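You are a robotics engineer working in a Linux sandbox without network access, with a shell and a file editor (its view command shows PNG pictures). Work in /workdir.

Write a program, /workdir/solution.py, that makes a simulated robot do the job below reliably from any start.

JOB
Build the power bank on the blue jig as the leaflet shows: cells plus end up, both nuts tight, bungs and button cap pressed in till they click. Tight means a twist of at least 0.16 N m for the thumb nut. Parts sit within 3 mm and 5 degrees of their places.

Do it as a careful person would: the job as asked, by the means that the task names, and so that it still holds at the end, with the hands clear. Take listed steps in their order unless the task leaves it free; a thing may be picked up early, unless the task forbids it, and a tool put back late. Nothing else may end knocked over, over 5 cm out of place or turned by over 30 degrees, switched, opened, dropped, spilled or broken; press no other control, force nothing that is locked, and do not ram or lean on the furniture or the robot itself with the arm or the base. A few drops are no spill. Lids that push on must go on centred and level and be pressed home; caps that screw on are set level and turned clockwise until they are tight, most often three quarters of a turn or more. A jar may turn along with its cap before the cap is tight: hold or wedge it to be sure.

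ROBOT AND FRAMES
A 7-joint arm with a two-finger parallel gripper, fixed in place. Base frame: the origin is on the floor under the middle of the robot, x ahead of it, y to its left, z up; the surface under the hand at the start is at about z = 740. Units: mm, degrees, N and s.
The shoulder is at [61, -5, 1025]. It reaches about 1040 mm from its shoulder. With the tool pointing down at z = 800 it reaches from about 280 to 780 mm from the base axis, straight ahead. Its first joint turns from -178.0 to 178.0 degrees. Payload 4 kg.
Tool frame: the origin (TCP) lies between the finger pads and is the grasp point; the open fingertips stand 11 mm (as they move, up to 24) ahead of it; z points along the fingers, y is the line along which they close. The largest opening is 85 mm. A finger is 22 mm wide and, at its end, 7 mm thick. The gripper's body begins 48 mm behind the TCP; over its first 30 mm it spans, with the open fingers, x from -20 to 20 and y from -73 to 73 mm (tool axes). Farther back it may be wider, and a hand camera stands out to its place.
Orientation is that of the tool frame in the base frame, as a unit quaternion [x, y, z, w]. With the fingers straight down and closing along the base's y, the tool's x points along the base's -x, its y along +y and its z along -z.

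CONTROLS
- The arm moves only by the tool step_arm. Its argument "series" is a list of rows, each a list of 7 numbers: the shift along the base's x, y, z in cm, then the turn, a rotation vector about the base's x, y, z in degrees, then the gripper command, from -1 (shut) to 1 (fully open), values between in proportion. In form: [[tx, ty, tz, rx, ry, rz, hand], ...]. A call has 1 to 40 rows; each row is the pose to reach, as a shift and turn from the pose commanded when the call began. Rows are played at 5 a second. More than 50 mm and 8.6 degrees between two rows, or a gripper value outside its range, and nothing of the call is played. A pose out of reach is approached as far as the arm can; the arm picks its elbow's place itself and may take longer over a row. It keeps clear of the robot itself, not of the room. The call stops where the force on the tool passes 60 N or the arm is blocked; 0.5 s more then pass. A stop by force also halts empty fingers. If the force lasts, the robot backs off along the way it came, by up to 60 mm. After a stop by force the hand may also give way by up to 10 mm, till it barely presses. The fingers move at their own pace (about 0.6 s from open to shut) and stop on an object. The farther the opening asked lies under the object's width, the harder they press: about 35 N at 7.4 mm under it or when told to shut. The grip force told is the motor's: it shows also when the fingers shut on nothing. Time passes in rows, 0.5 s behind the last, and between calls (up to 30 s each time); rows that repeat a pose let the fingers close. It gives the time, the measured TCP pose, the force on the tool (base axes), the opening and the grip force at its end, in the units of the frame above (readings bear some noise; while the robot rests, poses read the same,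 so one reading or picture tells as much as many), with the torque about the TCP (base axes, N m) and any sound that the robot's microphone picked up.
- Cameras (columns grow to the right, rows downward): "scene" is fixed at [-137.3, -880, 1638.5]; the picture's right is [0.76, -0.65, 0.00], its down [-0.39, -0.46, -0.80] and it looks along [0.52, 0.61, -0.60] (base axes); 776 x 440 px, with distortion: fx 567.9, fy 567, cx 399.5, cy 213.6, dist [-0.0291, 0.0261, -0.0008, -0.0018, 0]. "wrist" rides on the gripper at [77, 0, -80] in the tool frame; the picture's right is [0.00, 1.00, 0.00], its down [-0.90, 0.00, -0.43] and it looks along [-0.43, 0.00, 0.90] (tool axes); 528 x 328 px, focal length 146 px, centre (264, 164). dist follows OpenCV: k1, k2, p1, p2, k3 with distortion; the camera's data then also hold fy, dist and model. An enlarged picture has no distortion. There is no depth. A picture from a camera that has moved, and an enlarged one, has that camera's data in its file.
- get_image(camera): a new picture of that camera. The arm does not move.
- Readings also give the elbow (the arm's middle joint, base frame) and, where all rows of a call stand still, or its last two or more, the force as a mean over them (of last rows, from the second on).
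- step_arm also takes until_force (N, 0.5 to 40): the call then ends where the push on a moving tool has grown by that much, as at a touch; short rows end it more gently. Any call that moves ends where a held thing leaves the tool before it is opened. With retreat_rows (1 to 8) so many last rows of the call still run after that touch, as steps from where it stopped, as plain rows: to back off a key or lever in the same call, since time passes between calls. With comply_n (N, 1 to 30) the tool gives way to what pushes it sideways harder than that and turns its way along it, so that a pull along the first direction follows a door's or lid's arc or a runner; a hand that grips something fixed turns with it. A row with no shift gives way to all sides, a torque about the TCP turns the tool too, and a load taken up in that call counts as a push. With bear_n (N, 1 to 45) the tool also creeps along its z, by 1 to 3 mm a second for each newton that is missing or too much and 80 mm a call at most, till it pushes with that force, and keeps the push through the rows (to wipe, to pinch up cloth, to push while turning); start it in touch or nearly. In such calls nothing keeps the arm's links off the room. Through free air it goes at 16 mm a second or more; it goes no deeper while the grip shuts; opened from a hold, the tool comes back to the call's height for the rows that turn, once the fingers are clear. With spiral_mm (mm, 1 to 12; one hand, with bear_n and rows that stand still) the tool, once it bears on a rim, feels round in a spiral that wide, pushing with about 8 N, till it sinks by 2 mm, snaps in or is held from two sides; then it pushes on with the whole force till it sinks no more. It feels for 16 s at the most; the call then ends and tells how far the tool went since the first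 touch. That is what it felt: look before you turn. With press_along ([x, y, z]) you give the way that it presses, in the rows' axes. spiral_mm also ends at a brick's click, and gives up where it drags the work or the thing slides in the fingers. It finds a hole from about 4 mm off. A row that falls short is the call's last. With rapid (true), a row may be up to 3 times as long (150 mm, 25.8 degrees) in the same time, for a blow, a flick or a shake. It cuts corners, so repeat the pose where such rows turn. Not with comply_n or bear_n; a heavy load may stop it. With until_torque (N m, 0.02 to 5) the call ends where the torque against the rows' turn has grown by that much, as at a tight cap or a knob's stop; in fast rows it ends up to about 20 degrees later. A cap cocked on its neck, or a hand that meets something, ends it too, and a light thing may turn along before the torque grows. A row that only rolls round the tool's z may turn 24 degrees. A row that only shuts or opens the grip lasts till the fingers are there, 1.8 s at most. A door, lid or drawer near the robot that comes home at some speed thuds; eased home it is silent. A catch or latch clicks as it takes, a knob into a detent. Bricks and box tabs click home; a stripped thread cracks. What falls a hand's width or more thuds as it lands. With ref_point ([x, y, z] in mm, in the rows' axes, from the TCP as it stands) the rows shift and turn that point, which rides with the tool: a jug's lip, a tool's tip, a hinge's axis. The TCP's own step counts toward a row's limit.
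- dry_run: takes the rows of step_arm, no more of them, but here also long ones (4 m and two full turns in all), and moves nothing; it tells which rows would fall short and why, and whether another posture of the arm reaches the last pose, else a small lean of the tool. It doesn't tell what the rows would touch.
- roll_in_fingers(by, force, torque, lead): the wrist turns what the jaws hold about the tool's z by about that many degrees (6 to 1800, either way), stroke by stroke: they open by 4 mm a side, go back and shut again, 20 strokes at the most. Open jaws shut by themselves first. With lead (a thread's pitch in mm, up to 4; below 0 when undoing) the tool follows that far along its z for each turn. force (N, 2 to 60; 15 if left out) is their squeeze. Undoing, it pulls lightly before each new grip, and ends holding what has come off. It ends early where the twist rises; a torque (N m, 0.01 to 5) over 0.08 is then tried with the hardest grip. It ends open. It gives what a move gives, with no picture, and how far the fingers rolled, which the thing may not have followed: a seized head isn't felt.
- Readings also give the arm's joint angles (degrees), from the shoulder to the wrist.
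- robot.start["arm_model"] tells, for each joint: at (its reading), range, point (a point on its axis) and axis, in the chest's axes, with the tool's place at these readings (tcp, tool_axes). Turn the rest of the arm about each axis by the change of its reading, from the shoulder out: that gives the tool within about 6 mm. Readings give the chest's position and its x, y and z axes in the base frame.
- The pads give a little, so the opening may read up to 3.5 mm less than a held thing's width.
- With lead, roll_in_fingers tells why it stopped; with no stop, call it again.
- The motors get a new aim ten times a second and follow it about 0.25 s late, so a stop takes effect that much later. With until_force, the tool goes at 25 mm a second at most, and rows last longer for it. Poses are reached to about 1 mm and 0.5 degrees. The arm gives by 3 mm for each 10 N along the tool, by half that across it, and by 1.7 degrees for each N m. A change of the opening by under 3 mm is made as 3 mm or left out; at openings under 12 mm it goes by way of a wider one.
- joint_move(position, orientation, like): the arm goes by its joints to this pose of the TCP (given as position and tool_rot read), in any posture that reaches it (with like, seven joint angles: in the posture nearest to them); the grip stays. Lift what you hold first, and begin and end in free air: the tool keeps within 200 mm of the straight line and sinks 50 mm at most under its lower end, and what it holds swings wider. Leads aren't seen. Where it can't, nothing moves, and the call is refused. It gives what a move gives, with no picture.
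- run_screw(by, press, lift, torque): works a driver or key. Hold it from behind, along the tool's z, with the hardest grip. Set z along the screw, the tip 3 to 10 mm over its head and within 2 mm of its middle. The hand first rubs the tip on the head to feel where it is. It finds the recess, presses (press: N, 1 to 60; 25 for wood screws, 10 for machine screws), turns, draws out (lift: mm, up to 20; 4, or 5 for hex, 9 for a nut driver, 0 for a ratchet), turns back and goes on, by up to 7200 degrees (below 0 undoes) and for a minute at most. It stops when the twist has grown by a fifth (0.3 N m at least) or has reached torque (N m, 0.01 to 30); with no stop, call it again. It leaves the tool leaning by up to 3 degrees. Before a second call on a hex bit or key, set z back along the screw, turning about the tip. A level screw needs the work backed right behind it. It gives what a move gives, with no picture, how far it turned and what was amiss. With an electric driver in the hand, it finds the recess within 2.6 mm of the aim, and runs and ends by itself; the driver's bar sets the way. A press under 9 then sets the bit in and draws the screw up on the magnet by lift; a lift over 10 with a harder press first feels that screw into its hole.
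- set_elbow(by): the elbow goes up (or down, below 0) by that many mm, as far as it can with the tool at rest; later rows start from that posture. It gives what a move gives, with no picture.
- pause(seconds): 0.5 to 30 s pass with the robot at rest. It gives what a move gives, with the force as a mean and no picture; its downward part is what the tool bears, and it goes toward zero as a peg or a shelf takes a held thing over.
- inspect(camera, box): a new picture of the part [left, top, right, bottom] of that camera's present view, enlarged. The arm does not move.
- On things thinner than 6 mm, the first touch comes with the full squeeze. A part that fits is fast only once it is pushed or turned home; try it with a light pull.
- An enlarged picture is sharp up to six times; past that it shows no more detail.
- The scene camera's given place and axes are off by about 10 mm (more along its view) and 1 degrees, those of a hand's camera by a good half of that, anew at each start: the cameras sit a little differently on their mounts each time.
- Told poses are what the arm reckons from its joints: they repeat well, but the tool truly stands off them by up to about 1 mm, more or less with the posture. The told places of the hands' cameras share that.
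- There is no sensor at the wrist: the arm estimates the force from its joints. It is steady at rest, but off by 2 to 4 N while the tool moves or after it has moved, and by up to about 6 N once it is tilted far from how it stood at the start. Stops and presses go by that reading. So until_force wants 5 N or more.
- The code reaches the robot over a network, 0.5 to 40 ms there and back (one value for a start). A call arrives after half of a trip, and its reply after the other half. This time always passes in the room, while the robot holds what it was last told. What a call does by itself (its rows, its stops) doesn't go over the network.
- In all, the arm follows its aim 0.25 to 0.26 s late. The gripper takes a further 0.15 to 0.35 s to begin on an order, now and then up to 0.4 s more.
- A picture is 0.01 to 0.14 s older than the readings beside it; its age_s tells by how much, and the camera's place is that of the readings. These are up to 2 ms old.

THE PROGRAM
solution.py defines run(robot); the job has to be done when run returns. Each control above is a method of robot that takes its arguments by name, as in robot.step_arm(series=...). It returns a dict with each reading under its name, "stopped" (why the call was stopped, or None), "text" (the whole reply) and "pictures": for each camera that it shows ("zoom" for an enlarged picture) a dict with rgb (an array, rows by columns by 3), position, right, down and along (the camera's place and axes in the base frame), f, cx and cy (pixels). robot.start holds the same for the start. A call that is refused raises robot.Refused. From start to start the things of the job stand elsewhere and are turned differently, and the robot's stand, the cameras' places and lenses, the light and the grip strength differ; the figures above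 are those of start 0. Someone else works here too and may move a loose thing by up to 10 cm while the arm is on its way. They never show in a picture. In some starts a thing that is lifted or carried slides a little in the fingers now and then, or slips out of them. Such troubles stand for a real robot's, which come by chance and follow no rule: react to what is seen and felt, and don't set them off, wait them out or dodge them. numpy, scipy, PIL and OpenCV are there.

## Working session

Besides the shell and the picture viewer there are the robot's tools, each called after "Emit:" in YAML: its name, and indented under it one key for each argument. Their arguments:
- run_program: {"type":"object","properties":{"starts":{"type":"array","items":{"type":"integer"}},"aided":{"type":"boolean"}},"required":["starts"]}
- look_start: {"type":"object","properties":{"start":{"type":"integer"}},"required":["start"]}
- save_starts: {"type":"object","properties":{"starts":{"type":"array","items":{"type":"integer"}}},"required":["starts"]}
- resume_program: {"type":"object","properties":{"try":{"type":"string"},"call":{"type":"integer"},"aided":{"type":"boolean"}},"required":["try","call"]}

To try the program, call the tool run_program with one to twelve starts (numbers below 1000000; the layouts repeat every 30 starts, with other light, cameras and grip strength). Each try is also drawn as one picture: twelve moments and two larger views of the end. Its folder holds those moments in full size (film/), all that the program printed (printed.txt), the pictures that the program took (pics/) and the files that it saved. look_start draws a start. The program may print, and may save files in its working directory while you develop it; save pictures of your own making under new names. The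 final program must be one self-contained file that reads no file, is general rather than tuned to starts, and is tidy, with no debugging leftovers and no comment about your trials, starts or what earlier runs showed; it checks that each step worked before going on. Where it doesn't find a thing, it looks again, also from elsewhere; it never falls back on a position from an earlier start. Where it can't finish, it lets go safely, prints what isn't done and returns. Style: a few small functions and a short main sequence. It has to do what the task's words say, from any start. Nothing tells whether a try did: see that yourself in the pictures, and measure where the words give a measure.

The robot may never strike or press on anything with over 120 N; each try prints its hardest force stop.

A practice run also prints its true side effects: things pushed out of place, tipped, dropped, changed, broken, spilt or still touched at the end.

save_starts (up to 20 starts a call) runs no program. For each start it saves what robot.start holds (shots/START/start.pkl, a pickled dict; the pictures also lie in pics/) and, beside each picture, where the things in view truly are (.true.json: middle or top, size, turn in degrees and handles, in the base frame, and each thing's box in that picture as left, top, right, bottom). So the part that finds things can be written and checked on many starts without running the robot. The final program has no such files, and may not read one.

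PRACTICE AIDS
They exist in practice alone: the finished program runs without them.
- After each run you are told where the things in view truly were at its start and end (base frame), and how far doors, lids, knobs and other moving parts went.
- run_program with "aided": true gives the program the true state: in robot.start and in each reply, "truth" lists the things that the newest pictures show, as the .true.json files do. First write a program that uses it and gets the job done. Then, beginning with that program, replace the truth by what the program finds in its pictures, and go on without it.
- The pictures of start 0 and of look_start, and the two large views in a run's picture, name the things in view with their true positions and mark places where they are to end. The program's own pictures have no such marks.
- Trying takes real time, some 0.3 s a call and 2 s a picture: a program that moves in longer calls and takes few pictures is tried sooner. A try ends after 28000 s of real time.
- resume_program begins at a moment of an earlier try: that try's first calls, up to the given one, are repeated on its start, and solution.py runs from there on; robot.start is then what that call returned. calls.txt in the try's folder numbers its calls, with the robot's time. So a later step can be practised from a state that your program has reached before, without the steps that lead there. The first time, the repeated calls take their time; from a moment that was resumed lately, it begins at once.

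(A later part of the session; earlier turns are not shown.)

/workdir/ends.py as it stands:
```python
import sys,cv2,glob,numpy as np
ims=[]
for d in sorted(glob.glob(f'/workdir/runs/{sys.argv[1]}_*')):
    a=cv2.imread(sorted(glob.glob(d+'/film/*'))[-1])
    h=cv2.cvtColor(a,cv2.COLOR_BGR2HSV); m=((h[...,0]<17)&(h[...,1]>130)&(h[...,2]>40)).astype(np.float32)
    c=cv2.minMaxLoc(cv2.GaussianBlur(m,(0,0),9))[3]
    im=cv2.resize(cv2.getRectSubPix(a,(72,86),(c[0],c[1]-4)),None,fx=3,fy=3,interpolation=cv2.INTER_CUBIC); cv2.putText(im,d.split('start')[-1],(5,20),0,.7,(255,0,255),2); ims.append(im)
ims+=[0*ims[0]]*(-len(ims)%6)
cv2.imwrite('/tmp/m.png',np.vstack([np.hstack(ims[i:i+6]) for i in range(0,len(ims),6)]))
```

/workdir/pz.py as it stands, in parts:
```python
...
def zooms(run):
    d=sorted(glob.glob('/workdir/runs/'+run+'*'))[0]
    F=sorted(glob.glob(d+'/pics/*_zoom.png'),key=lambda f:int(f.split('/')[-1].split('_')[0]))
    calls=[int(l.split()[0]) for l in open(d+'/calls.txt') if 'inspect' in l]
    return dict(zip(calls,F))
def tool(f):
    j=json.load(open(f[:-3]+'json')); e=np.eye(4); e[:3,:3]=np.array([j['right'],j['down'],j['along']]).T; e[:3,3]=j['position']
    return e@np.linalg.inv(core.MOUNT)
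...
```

Emit:
run_program:
  starts: [80,224,50,51,52,53,54,55,56,57,58,59]

```text
start 80: the program ran to its end; ended at 1752 s after 776 calls; force stops 0; side effects: none; picture: runs/034_start80/film.png
truly, at the start (base frame, mm): cell cradle middle [391.0, 200.0, 800.0], turned -69.0 degrees; round cell middle [422.0, 387.0, 772.0], turned -59.0 degrees; round cell middle [469.0, 346.0, 772.0], turned 117.0 degrees; round cell middle [487.0, 204.0, 772.0], turned 119.0 degrees; round cell middle [626.0, 481.0, 772.0], turned 160.0 degrees; round cell middle [637.0, 352.0, 780.0], turned 124.0 degrees; round cell middle [707.0, 24.0, 772.0], turned -147.0 degrees; brass pillar middle [414.0, 20.0, 763.0], turned -63.0 degrees; nylon spacer middle [545.0, -428.0, 744.0], turned -40.0 degrees; brass pillar middle [523.0, 302.0, 763.0], turned -131.0 degrees; contact bar middle [573.0, -170.0, 760.0], turned -90.0 degrees; booster board middle [638.0, -170.0, 762.0], turned -90.0 degrees; case sleeve middle [784.0, 66.0, 785.0], turned 91.0 degrees; port lid middle [703.0, -170.0, 760.0], turned -90.0 degrees; thumb nut middle [820.0, -369.0, 746.0], turned -176.0 degrees; thumb nut middle [676.0, -23.0, 746.0], turned 104.0 degrees
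truly, at the end (base frame, mm): cell cradle middle [597.0, 55.0, 812.0], turned 90.0 degrees; case sleeve middle [597.0, 56.0, 807.0], turned -90.0 degrees; port lid middle [597.0, 56.0, 857.0], turned 90.0 degrees; thumb nut middle [597.0, 124.0, 867.0], turned -89.0 degrees; thumb nut middle [597.0, -14.0, 867.0], turned 78.0 degrees; dust bung middle [597.0, 24.0, 862.0], turned 90.0 degrees; dust bung middle [597.0, 88.0, 862.0], turned 90.0 degrees; button cap middle [597.0, 56.0, 862.0], turned 134.0 degrees; cell stand middle [619.0, 321.0, 751.0], turned -76.0 degrees; leaflet middle [952.0, 131.0, 873.0], turned -95.0 degrees; kit board middle [641.0, -235.0, 749.0], turned -90.0 degrees
bung: the bung has moved; trying again
The power bank is built.

start 224: the program ran to its end; ended at 1560 s after 671 calls; force stops 0; side effects: none; picture: runs/034_start224/film.png
truly, at the start (base frame, mm): cell cradle middle [712.0, 104.0, 800.0], turned -81.0 degrees; round cell middle [498.0, 515.0, 772.0], turned 84.0 degrees; round cell middle [413.0, 399.0, 772.0], turned 60.0 degrees; round cell middle [511.0, 330.0, 780.0], turned 10.0 degrees; round cell middle [632.0, 486.0, 772.0], turned -88.0 degrees; round cell middle [742.0, 259.0, 772.0], turned 77.0 degrees; round cell middle [672.0, 324.0, 772.0], turned -27.0 degrees; brass pillar middle [654.0, 372.0, 763.0], turned 52.0 degrees; nylon spacer middle [630.0, -398.0, 744.0], turned -100.0 degrees; brass pillar middle [455.0, 211.0, 763.0], turned -23.0 degrees; nylon spacer middle [418.0, -19.0, 744.0], turned 173.0 degrees; contact bar middle [532.0, -114.0, 760.0], turned -85.0 degrees; booster board middle [597.0, -108.0, 762.0], turned -85.0 degrees; case sleeve middle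 [754.0, 409.0, 785.0], turned -68.0 degrees; port lid middle [661.0, -103.0, 760.0], turned -85.0 degrees; thumb nut middle [721.0, -390.0, 746.0], turned 148.0 degrees
truly, at the end (base frame, mm): cell cradle middle [546.0, 105.0, 812.0], turned 90.0 degrees; case sleeve middle [547.0, 105.0, 807.0], turned 90.0 degrees; port lid middle [547.0, 106.0, 857.0], turned 90.0 degrees; thumb nut middle [547.0, 174.0, 867.0], turned 106.0 degrees; thumb nut middle [546.0, 36.0, 867.0], turned 19.0 degrees; dust bung middle [547.0, 138.0, 862.0], turned 90.0 degrees; dust bung middle [546.0, 73.0, 862.0], turned -90.0 degrees; button cap middle [547.0, 106.0, 862.0], turned -89.0 degrees; cell stand middle [536.0, 355.0, 751.0], turned -90.0 degrees; leaflet middle [900.0, 49.0, 873.0], turned -93.0 degrees; kit board middle [605.0, -173.0, 749.0], turned -85.0 degrees
spacer: the spacer has moved; trying again
The power bank is built.

start 50: the program ran to its end; ended at 1714 s after 748 calls; force stops 0; side effects: none; picture: runs/034_start50/film.png
truly, at the start (base frame, mm): cell cradle middle [391.0, 200.0, 800.0], turned -69.0 degrees; round cell middle [422.0, 387.0, 772.0], turned -59.0 degrees; round cell middle [469.0, 346.0, 772.0], turned 117.0 degrees; round cell middle [487.0, 204.0, 772.0], turned 119.0 degrees; round cell middle [626.0, 481.0, 772.0], turned 160.0 degrees; round cell middle [637.0, 352.0, 780.0], turned 124.0 degrees; round cell middle [707.0, 24.0, 772.0], turned -147.0 degrees; brass pillar middle [414.0, 20.0, 763.0], turned -63.0 degrees; nylon spacer middle [545.0, -428.0, 744.0], turned -40.0 degrees; brass pillar middle [523.0, 302.0, 763.0], turned -131.0 degrees; nylon spacer middle [672.0, 95.0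, 744.0], turned 174.0 degrees; contact bar middle [573.0, -170.0, 760.0], turned -90.0 degrees; booster board middle [638.0, -170.0, 762.0], turned -90.0 degrees; case sleeve middle [784.0, 66.0, 785.0], turned 91.0 degrees; port lid middle [703.0, -170.0, 760.0], turned -90.0 degrees; thumb nut middle [820.0, -369.0, 746.0], turned -176.0 degrees
truly, at the end (base frame, mm): cell cradle middle [596.0, 55.0, 812.0], turned -90.0 degrees; case sleeve middle [596.0, 56.0, 807.0], turned -90.0 degrees; port lid middle [597.0, 56.0, 857.0], turned 90.0 degrees; thumb nut middle [596.0, 124.0, 867.0], turned -165.0 degrees; thumb nut middle [596.0, -14.0, 867.0], turned 76.0 degrees; dust bung middle [597.0, 24.0, 862.0], turned -90.0 degrees; dust bung middle [597.0, 88.0, 862.0], turned -90.0 degrees; button cap middle [597.0, 56.0, 862.0], turned 46.0 degrees; cell stand middle [619.0, 321.0, 751.0], turned -76.0 degrees; leaflet middle [952.0, 131.0, 873.0], turned -95.0 degrees; kit board middle [641.0, -235.0, 749.0], turned -90.0 degrees
thumb nut: the thumb nut has moved; trying again
The power bank is built.

start 51: the program ran to its end; ended at 1558 s after 676 calls; force stops 0; side effects: none; picture: runs/034_start51/film.png
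truly, at the start (base frame, mm): cell cradle middle [603.0, 474.0, 800.0], turned -104.0 degrees; round cell middle [425.0, 639.0, 772.0], turned 48.0 degrees; round cell middle [428.0, 495.0, 780.0], turned -31.0 degrees; round cell middle [436.0, 446.0, 780.0], turned 19.0 degrees; round cell middle [672.0, 478.0, 772.0], turned 163.0 degrees; round cell middle [478.0, 503.0, 780.0], turned 119.0 degrees; round cell middle [667.0, 372.0, 772.0], turned 156.0 degrees; brass pillar middle [689.0, 559.0, 763.0], turned -70.0 degrees; nylon spacer middle [709.0, 42.0, 744.0], turned -143.0 degrees; brass pillar middle [663.0, 251.0, 763.0], turned 21.0 degrees; nylon spacer middle [425.0, 161.0, 744.0], turned -63.0 degrees; contact bar middle [459.0, -22.0, 760.0], turned -95.0 degrees; booster board middle [524.0, -27.0, 762.0], turned -95.0 degrees; case sleeve middle [726.0, 268.0, 785.0], turned 91.0 degrees; port lid middle [588.0, -32.0, 760.0], turned -95.0 degrees; thumb nut middle [742.0, 131.0, 746.0], turned -65.0 degrees
truly, at the end (base frame, mm): cell cradle middle [546.0, 205.0, 812.0], turned 90.0 degrees; case sleeve middle [546.0, 205.0, 807.0], turned 90.0 degrees; port lid middle [547.0, 206.0, 857.0], turned -90.0 degrees; thumb nut middle [547.0, 136.0, 867.0], turned -88.0 degrees; thumb nut middle [546.0, 274.0, 867.0], turned -121.0 degrees; dust bung middle [547.0, 173.0, 862.0], turned 89.0 degrees; dust bung middle [547.0, 237.0, 862.0], turned 90.0 degrees; button cap middle [547.0, 206.0, 862.0], turned -29.0 degrees; cell stand middle [457.0, 475.0, 751.0], turned -81.0 degrees; leaflet middle [914.0, 271.0, 873.0], turned -92.0 degrees; kit board middle [521.0, -92.0, 749.0], turned -95.0 degrees
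cell: stopped in row 4: the held thing left the tool; trying again
pillar: the pillar has slipped in the fingers; trying again
The power bank is built.

start 52: the program ran to its end; ended at 1493 s after 630 calls; force stops 0; side effects: none; picture: runs/034_start52/film.png
truly, at the start (base frame, mm): cell cradle middle [684.0, 25.0, 800.0], turned 39.0 degrees; round cell middle [505.0, 395.0, 772.0], turned 131.0 degrees; round cell middle [434.0, 183.0, 772.0], turned 12.0 degrees; round cell middle [494.0, 232.0, 780.0], turned 6.0 degrees; round cell middle [780.0, 386.0, 772.0], turned 0.0 degrees; round cell middle [548.0, 279.0, 780.0], turned 106.0 degrees; round cell middle [656.0, 187.0, 772.0], turned -95.0 degrees; brass pillar middle [484.0, 118.0, 763.0], turned 169.0 degrees; nylon spacer middle [707.0, -88.0, 744.0], turned -31.0 degrees; brass pillar middle [620.0, 188.0, 763.0], turned 152.0 degrees; nylon spacer middle [744.0, -456.0, 744.0], turned -107.0 degrees; contact bar middle [523.0, -220.0, 760.0], turned -90.0 degrees; booster board middle [588.0, -220.0, 762.0], turned -90.0 degrees; case sleeve middle [658.0, 366.0, 785.0], turned -120.0 degrees; port lid middle [653.0, -220.0, 760.0], turned -90.0 degrees; thumb nut middle [457.0, 15.0, 746.0], turned -164.0 degrees
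truly, at the end (base frame, mm): cell cradle middle [546.0, 5.0, 812.0], turned 90.0 degrees; case sleeve middle [546.0, 5.0, 807.0], turned -90.0 degrees; port lid middle [546.0, 6.0, 857.0], turned 90.0 degrees; thumb nut middle [547.0, -64.0, 867.0], turned 95.0 degrees; thumb nut middle [546.0, 74.0, 867.0], turned 104.0 degrees; dust bung middle [546.0, -26.0, 862.0], turned 90.0 degrees; dust bung middle [546.0, 38.0, 862.0], turned -90.0 degrees; button cap middle [546.0, 6.0, 862.0], turned 103.0 degrees; cell stand middle [521.0, 255.0, 751.0], turned -94.0 degrees; leaflet middle [894.0, -46.0, 873.0], turned -85.0 degrees; kit board middle [591.0, -285.0, 749.0], turned -90.0 degrees
The power bank is built.

start 53: the program ran to its end; ended at 2005 s after 922 calls; force stops 0; side effects: none; picture: runs/034_start53/film.png
truly, at the start (base frame, mm): cell cradle middle [672.0, 143.0, 800.0], turned -76.0 degrees; round cell middle [430.0, 414.0, 772.0], turned -147.0 degrees; round cell middle [450.0, 294.0, 780.0], turned -26.0 degrees; round cell middle [462.0, 245.0, 780.0], turned 24.0 degrees; round cell middle [625.0, 394.0, 772.0], turned 93.0 degrees; round cell middle [499.0, 306.0, 780.0], turned 124.0 degrees; round cell middle [703.0, 256.0, 772.0], turned -102.0 degrees; brass pillar middle [571.0, 451.0, 763.0], turned 25.0 degrees; nylon spacer middle [383.0, 54.0, 744.0], turned -57.0 degrees; brass pillar middle [661.0, -16.0, 763.0], turned -58.0 degrees; contact bar middle [523.0, -170.0, 760.0], turned -90.0 degrees; booster board middle [588.0, -170.0, 762.0], turned -90.0 degrees; case sleeve middle [713.0, 430.0, 785.0], turned -51.0 degrees; port lid middle [653.0, -170.0, 760.0], turned -90.0 degrees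; thumb nut middle [460.0, -264.0, 746.0], turned -67.0 degrees; thumb nut middle [621.0, 31.0, 746.0], turned -22.0 degrees
truly, at the end (base frame, mm): cell cradle middle [546.0, 55.0, 812.0], turned 90.0 degrees; case sleeve middle [547.0, 55.0, 807.0], turned 90.0 degrees; port lid middle [546.0, 56.0, 857.0], turned 90.0 degrees; thumb nut middle [546.0, -14.0, 867.0], turned 3.0 degrees; thumb nut middle [546.0, 124.0, 867.0], turned -45.0 degrees; dust bung middle [546.0, 87.0, 862.0], turned 90.0 degrees; dust bung middle [547.0, 24.0, 862.0], turned 91.0 degrees; button cap middle [546.0, 56.0, 862.0], turned 37.0 degrees; cell stand middle [480.0, 275.0, 751.0], turned -76.0 degrees; leaflet middle [906.0, 55.0, 873.0], turned -87.0 degrees; kit board middle [591.0, -235.0, 749.0], turned -90.0 degrees
sleeve: stopped in row 9: the held thing left the tool; trying again
thumb nut: stopped in row 10: the held thing left the tool; trying again
thumb nut: it found no thread, so it is upside down; trying again
bung: stopped in row 15: the held thing left the tool; trying again
The power bank is built.

start 54: the program ran to its end; ended at 1532 s after 662 calls; force stops 0; side effects: none; picture: runs/034_start54/film.png
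truly, at the start (base frame, mm): cell cradle middle [590.0, 307.0, 800.0], turned -128.0 degrees; round cell middle [536.0, 476.0, 772.0], turned 46.0 degrees; round cell middle [438.0, 428.0, 772.0], turned 99.0 degrees; round cell middle [385.0, 48.0, 772.0], turned -48.0 degrees; round cell middle [741.0, 401.0, 772.0], turned 138.0 degrees; round cell middle [455.0, 265.0, 780.0], turned 109.0 degrees; round cell middle [627.0, 79.0, 772.0], turned 42.0 degrees; brass pillar middle [690.0, 202.0, 763.0], turned 95.0 degrees; nylon spacer middle [447.0, -24.0, 744.0], turned 63.0 degrees; brass pillar middle [462.0, 22.0, 763.0], turned 7.0 degrees; nylon spacer middle [458.0, -300.0, 744.0], turned -128.0 degrees; contact bar middle [523.0, -120.0, 760.0], turned -90.0 degrees; booster board middle [588.0, -120.0, 762.0], turned -90.0 degrees; case sleeve middle [857.0, 388.0, 785.0], turned 119.0 degrees; port lid middle [653.0, -120.0, 760.0], turned -90.0 degrees; thumb nut middle [320.0, -26.0, 746.0], turned -33.0 degrees
truly, at the end (base frame, mm): cell cradle middle [546.0, 105.0, 812.0], turned -90.0 degrees; case sleeve middle [546.0, 105.0, 807.0], turned -90.0 degrees; port lid middle [546.0, 105.0, 857.0], turned 90.0 degrees; thumb nut middle [546.0, 36.0, 867.0], turned -57.0 degrees; thumb nut middle [545.0, 174.0, 867.0], turned 109.0 degrees; dust bung middle [546.0, 73.0, 862.0], turned 90.0 degrees; dust bung middle [546.0, 137.0, 862.0], turned -90.0 degrees; button cap middle [546.0, 105.0, 862.0], turned 92.0 degrees; cell stand middle [429.0, 241.0, 751.0], turned -91.0 degrees; leaflet middle [905.0, 11.0, 873.0], turned -92.0 degrees; kit board middle [591.0, -185.0, 749.0], turned -90.0 degrees
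The power bank is built.

start 55: the program ran to its end; ended at 1460 s after 621 calls; force stops 0; side effects: none; picture: runs/034_start55/film.png
truly, at the start (base frame, mm): cell cradle middle [532.0, 555.0, 800.0], turned -138.0 degrees; round cell middle [435.0, 396.0, 772.0], turned -46.0 degrees; round cell middle [531.0, 385.0, 780.0], turned -45.0 degrees; round cell middle [410.0, 282.0, 772.0], turned -16.0 degrees; round cell middle [586.0, 430.0, 780.0], turned 55.0 degrees; round cell middle [581.0, 380.0, 780.0], turned 105.0 degrees; round cell middle [670.0, 125.0, 772.0], turned -14.0 degrees; brass pillar middle [717.0, 95.0, 763.0], turned -42.0 degrees; nylon spacer middle [437.0, -277.0, 744.0], turned -108.0 degrees; brass pillar middle [446.0, 49.0, 763.0], turned -146.0 degrees; nylon spacer middle [722.0, 54.0, 744.0], turned 142.0 degrees; contact bar middle [568.0, -103.0, 760.0], turned -90.0 degrees; booster board middle [633.0, -103.0, 762.0], turned -90.0 degrees; case sleeve middle [676.0, 248.0, 785.0], turned 85.0 degrees; port lid middle [698.0, -103.0, 760.0], turned -90.0 degrees; thumb nut middle [634.0, -369.0, 746.0], turned -33.0 degrees
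truly, at the end (base frame, mm): cell cradle middle [546.0, 105.0, 812.0], turned -90.0 degrees; case sleeve middle [546.0, 106.0, 807.0], turned 90.0 degrees; port lid middle [546.0, 106.0, 857.0], turned 90.0 degrees; thumb nut middle [546.0, 36.0, 867.0], turned -29.0 degrees; thumb nut middle [546.0, 174.0, 867.0], turned 112.0 degrees; dust bung middle [546.0, 138.0, 862.0], turned 90.0 degrees; dust bung middle [546.0, 74.0, 862.0], turned -90.0 degrees; button cap middle [546.0, 106.0, 862.0], turned 136.0 degrees; cell stand middle [554.0, 357.0, 751.0], turned -95.0 degrees; leaflet middle [892.0, 143.0, 873.0], turned -87.0 degrees; kit board middle [636.0, -168.0, 749.0], turned -90.0 degrees
The power bank is built.

start 56: the program ran to its end; ended at 1568 s after 684 calls; force stops 0; side effects: none; picture: runs/034_start56/film.png
truly, at the start (base frame, mm): cell cradle middle [662.0, 395.0, 800.0], turned -86.0 degrees; round cell middle [419.0, 442.0, 772.0], turned 117.0 degrees; round cell middle [387.0, 309.0, 772.0], turned 127.0 degrees; round cell middle [423.0, 169.0, 772.0], turned 85.0 degrees; round cell middle [635.0, 515.0, 772.0], turned 28.0 degrees; round cell middle [561.0, 380.0, 780.0], turned 110.0 degrees; round cell middle [679.0, 233.0, 772.0], turned 27.0 degrees; brass pillar middle [624.0, 156.0, 763.0], turned -124.0 degrees; nylon spacer middle [436.0, -356.0, 744.0], turned 36.0 degrees; brass pillar middle [362.0, 154.0, 763.0], turned 127.0 degrees; nylon spacer middle [613.0, -3.0, 744.0], turned 153.0 degrees; contact bar middle [523.0, -120.0, 760.0], turned -90.0 degrees; booster board middle [588.0, -120.0, 762.0], turned -90.0 degrees; case sleeve middle [742.0, 490.0, 785.0], turned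 95.0 degrees; port lid middle [653.0, -120.0, 760.0], turned -90.0 degrees; thumb nut middle [695.0, 56.0, 746.0], turned -171.0 degrees
truly, at the end (base frame, mm): cell cradle middle [546.0, 105.0, 812.0], turned 90.0 degrees; case sleeve middle [547.0, 105.0, 807.0], turned -90.0 degrees; port lid middle [547.0, 105.0, 857.0], turned 90.0 degrees; thumb nut middle [546.0, 174.0, 867.0], turned 166.0 degrees; thumb nut middle [547.0, 36.0, 867.0], turned 141.0 degrees; dust bung middle [547.0, 137.0, 862.0], turned 90.0 degrees; dust bung middle [547.0, 73.0, 862.0], turned 90.0 degrees; button cap middle [547.0, 105.0, 862.0], turned -30.0 degrees; cell stand middle [536.0, 355.0, 751.0], turned -90.0 degrees; leaflet middle [838.0, 171.0, 873.0], turned -91.0 degrees; kit board middle [591.0, -185.0, 749.0], turned -90.0 degrees
The power bank is built.

start 57: the program ran to its end; ended at 1480 s after 648 calls; force stops 0; side effects: none; picture: runs/034_start57/film.png
truly, at the start (base frame, mm): cell cradle middle [696.0, 242.0, 800.0], turned -103.0 degrees; round cell middle [457.0, 392.0, 772.0], turned 35.0 degrees; round cell middle [438.0, 328.0, 772.0], turned -171.0 degrees; round cell middle [519.0, 322.0, 780.0], turned 11.0 degrees; round cell middle [674.0, 450.0, 772.0], turned 164.0 degrees; round cell middle [568.0, 373.0, 780.0], turned 111.0 degrees; round cell middle [631.0, 183.0, 772.0], turned -145.0 degrees; brass pillar middle [607.0, 554.0, 763.0], turned 130.0 degrees; nylon spacer middle [450.0, 151.0, 744.0], turned 3.0 degrees; brass pillar middle [429.0, 64.0, 763.0], turned 42.0 degrees; nylon spacer middle [421.0, -419.0, 744.0], turned -59.0 degrees; contact bar middle [523.0, -120.0, 760.0],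 turned -90.0 degrees; booster board middle [588.0, -120.0, 762.0], turned -90.0 degrees; case sleeve middle [773.0, 463.0, 785.0], turned 124.0 degrees; port lid middle [653.0, -120.0, 760.0], turned -90.0 degrees; thumb nut middle [615.0, -383.0, 746.0], turned 179.0 degrees
truly, at the end (base frame, mm): cell cradle middle [546.0, 105.0, 812.0], turned 90.0 degrees; case sleeve middle [547.0, 105.0, 807.0], turned -90.0 degrees; port lid middle [547.0, 105.0, 857.0], turned 90.0 degrees; thumb nut middle [547.0, 36.0, 867.0], turned -176.0 degrees; thumb nut middle [547.0, 174.0, 867.0], turned -29.0 degrees; dust bung middle [547.0, 137.0, 862.0], turned 90.0 degrees; dust bung middle [547.0, 73.0, 862.0], turned -90.0 degrees; button cap middle [547.0, 105.0, 862.0], turned 115.0 degrees; cell stand middle [543.0, 348.0, 751.0], turned -89.0 degrees; leaflet middle [916.0, 151.0, 873.0], turned -90.0 degrees; kit board middle [591.0, -185.0, 749.0], turned -90.0 degrees
The power bank is built.

start 58: the program ran to its end; ended at 1576 s after 697 calls; force stops 0; side effects: none; picture: runs/034_start58/film.png
truly, at the start (base frame, mm): cell cradle middle [682.0, 462.0, 800.0], turned 92.0 degrees; round cell middle [432.0, 376.0, 772.0], turned -38.0 degrees; round cell middle [435.0, 245.0, 772.0], turned 39.0 degrees; round cell middle [451.0, 67.0, 772.0], turned 52.0 degrees; round cell middle [588.0, 434.0, 772.0], turned -98.0 degrees; round cell middle [555.0, 323.0, 780.0], turned 110.0 degrees; round cell middle [659.0, -22.0, 772.0], turned 98.0 degrees; brass pillar middle [751.0, 51.0, 763.0], turned -133.0 degrees; nylon spacer middle [381.0, -279.0, 744.0], turned 66.0 degrees; brass pillar middle [665.0, 76.0,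 763.0], turned 130.0 degrees; nylon spacer middle [444.0, -169.0, 744.0], turned 160.0 degrees; contact bar middle [559.0, -211.0, 760.0], turned -79.0 degrees; booster board middle [623.0, -199.0, 762.0], turned -79.0 degrees; case sleeve middle [800.0, 385.0, 785.0], turned -89.0 degrees; port lid middle [687.0, -187.0, 760.0], turned -79.0 degrees; thumb nut middle [421.0, -98.0, 746.0], turned 140.0 degrees
truly, at the end (base frame, mm): cell cradle middle [546.0, 55.0, 812.0], turned -90.0 degrees; case sleeve middle [545.0, 55.0, 807.0], turned 90.0 degrees; port lid middle [546.0, 55.0, 857.0], turned 90.0 degrees; thumb nut middle [546.0, -14.0, 867.0], turned 119.0 degrees; thumb nut middle [546.0, 124.0, 867.0], turned 154.0 degrees; dust bung middle [546.0, 23.0, 862.0], turned -90.0 degrees; dust bung middle [546.0, 87.0, 862.0], turned 90.0 degrees; button cap middle [546.0, 55.0, 862.0], turned 0.0 degrees; cell stand middle [531.0, 298.0, 751.0], turned -90.0 degrees; leaflet middle [906.0, 10.0, 873.0], turned -88.0 degrees
cell: stopped in row 13: the held thing left the tool; trying again
The power bank is built.

start 59: the program ran to its end; ended at 1496 s after 641 calls; force stops 0; side effects: none; picture: runs/034_start59/film.png
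truly, at the start (base frame, mm): cell cradle middle [753.0, 409.0, 800.0], turned -128.0 degrees; round cell middle [476.0, 357.0, 772.0], turned 123.0 degrees; round cell middle [561.0, 330.0, 780.0], turned -40.0 degrees; round cell middle [505.0, 153.0, 772.0], turned 29.0 degrees; round cell middle [506.0, 462.0, 772.0], turned -66.0 degrees; round cell middle [611.0, 330.0, 780.0], turned 110.0 degrees; round cell middle [677.0, 258.0, 772.0], turned -94.0 degrees; brass pillar middle [775.0, 268.0, 763.0], turned 77.0 degrees; nylon spacer middle [425.0, 35.0, 744.0], turned 6.0 degrees; brass pillar middle [486.0, 48.0, 763.0], turned 42.0 degrees; nylon spacer middle [529.0, 38.0, 744.0], turned -116.0 degrees; contact bar middle [585.0, -185.0, 760.0], turned -86.0 degrees; booster board middle [650.0, -181.0, 762.0], turned -86.0 degrees; case sleeve middle [745.0, 124.0, 785.0], turned 123.0 degrees; port lid middle [715.0, -176.0, 760.0], turned -86.0 degrees; thumb nut middle [355.0, -269.0, 746.0], turned -127.0 degrees
truly, at the end (base frame, mm): cell cradle middle [597.0, 55.0, 812.0], turned 90.0 degrees; case sleeve middle [596.0, 55.0, 807.0], turned -90.0 degrees; port lid middle [597.0, 55.0, 857.0], turned 90.0 degrees; thumb nut middle [597.0, -14.0, 867.0], turned -113.0 degrees; thumb nut middle [597.0, 124.0, 867.0], turned -102.0 degrees; dust bung middle [597.0, 23.0, 862.0], turned 90.0 degrees; dust bung middle [597.0, 87.0, 862.0], turned -90.0 degrees; button cap middle [597.0, 55.0, 862.0], turned 33.0 degrees; cell stand middle [586.0, 305.0, 751.0], turned -90.0 degrees; leaflet middle [959.0, 27.0, 873.0], turned -87.0 degrees; kit board middle [657.0, -245.0, 749.0], turned -86.0 degrees
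bung: the bung has moved; trying again
The power bank is built.
```

```bash
cd /workdir; rm -f /tmp/m.png /tmp/n.png; grep -l "No click\|Not done" runs/034_*/printed.txt; python ends.py 034; cat > cells.py <<'E'
"""cells.py batch : per run, the last close picture over each pocket before the bar goes on"""
import sys,glob,cv2,numpy as np,pz,core as C
rows=[]
for d in sorted(glob.glob(f'runs/{sys.argv[1]}_*')):
    if len(sys.argv)>2 and d.split('start')[1] not in sys.argv[2:]: continue
    Z=pz.zooms(d[5:]); T={c:pz.tool(f) for c,f in Z.items()}; last=T[max(T)][:3,3]; row=[]
    for c,f in Z.items():
        h=cv2.cvtColor(cv2.imread(f),cv2.COLOR_BGR2HSV); t=T[c]
        purple=((h[...,0]>120)&(h[...,0]<140)&(h[...,1]>70)).mean(); blue=((h[...,0]>100)&(h[...,0]<116)&(h[...,1]>90)).mean()
        gold=((h[...,0]>15)&(h[...,0]<28)&(h[...,1]>130))[:,200:330].mean()
        if gold>.1 and c>200: break
        if purple>.02 and blue>.1 and t[2,3]<870 and c-5 in Z and c-7 in Z:
            im=cv2.imread(f)[:,164:364].copy(); cv2.putText(im,d.split('start')[1]+f' {c}',(5,20),0,.6,(255,0,255),2); row.append(im)
    row=row[:7]; rows.append(np.hstack(row+[np.zeros((328,200,3),np.uint8)]*(7-len(row))))
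cv2.imwrite('/tmp/n.png',np.vstack(rows))
E
python cells.py 034 51 58
```

```text
(no output)
```

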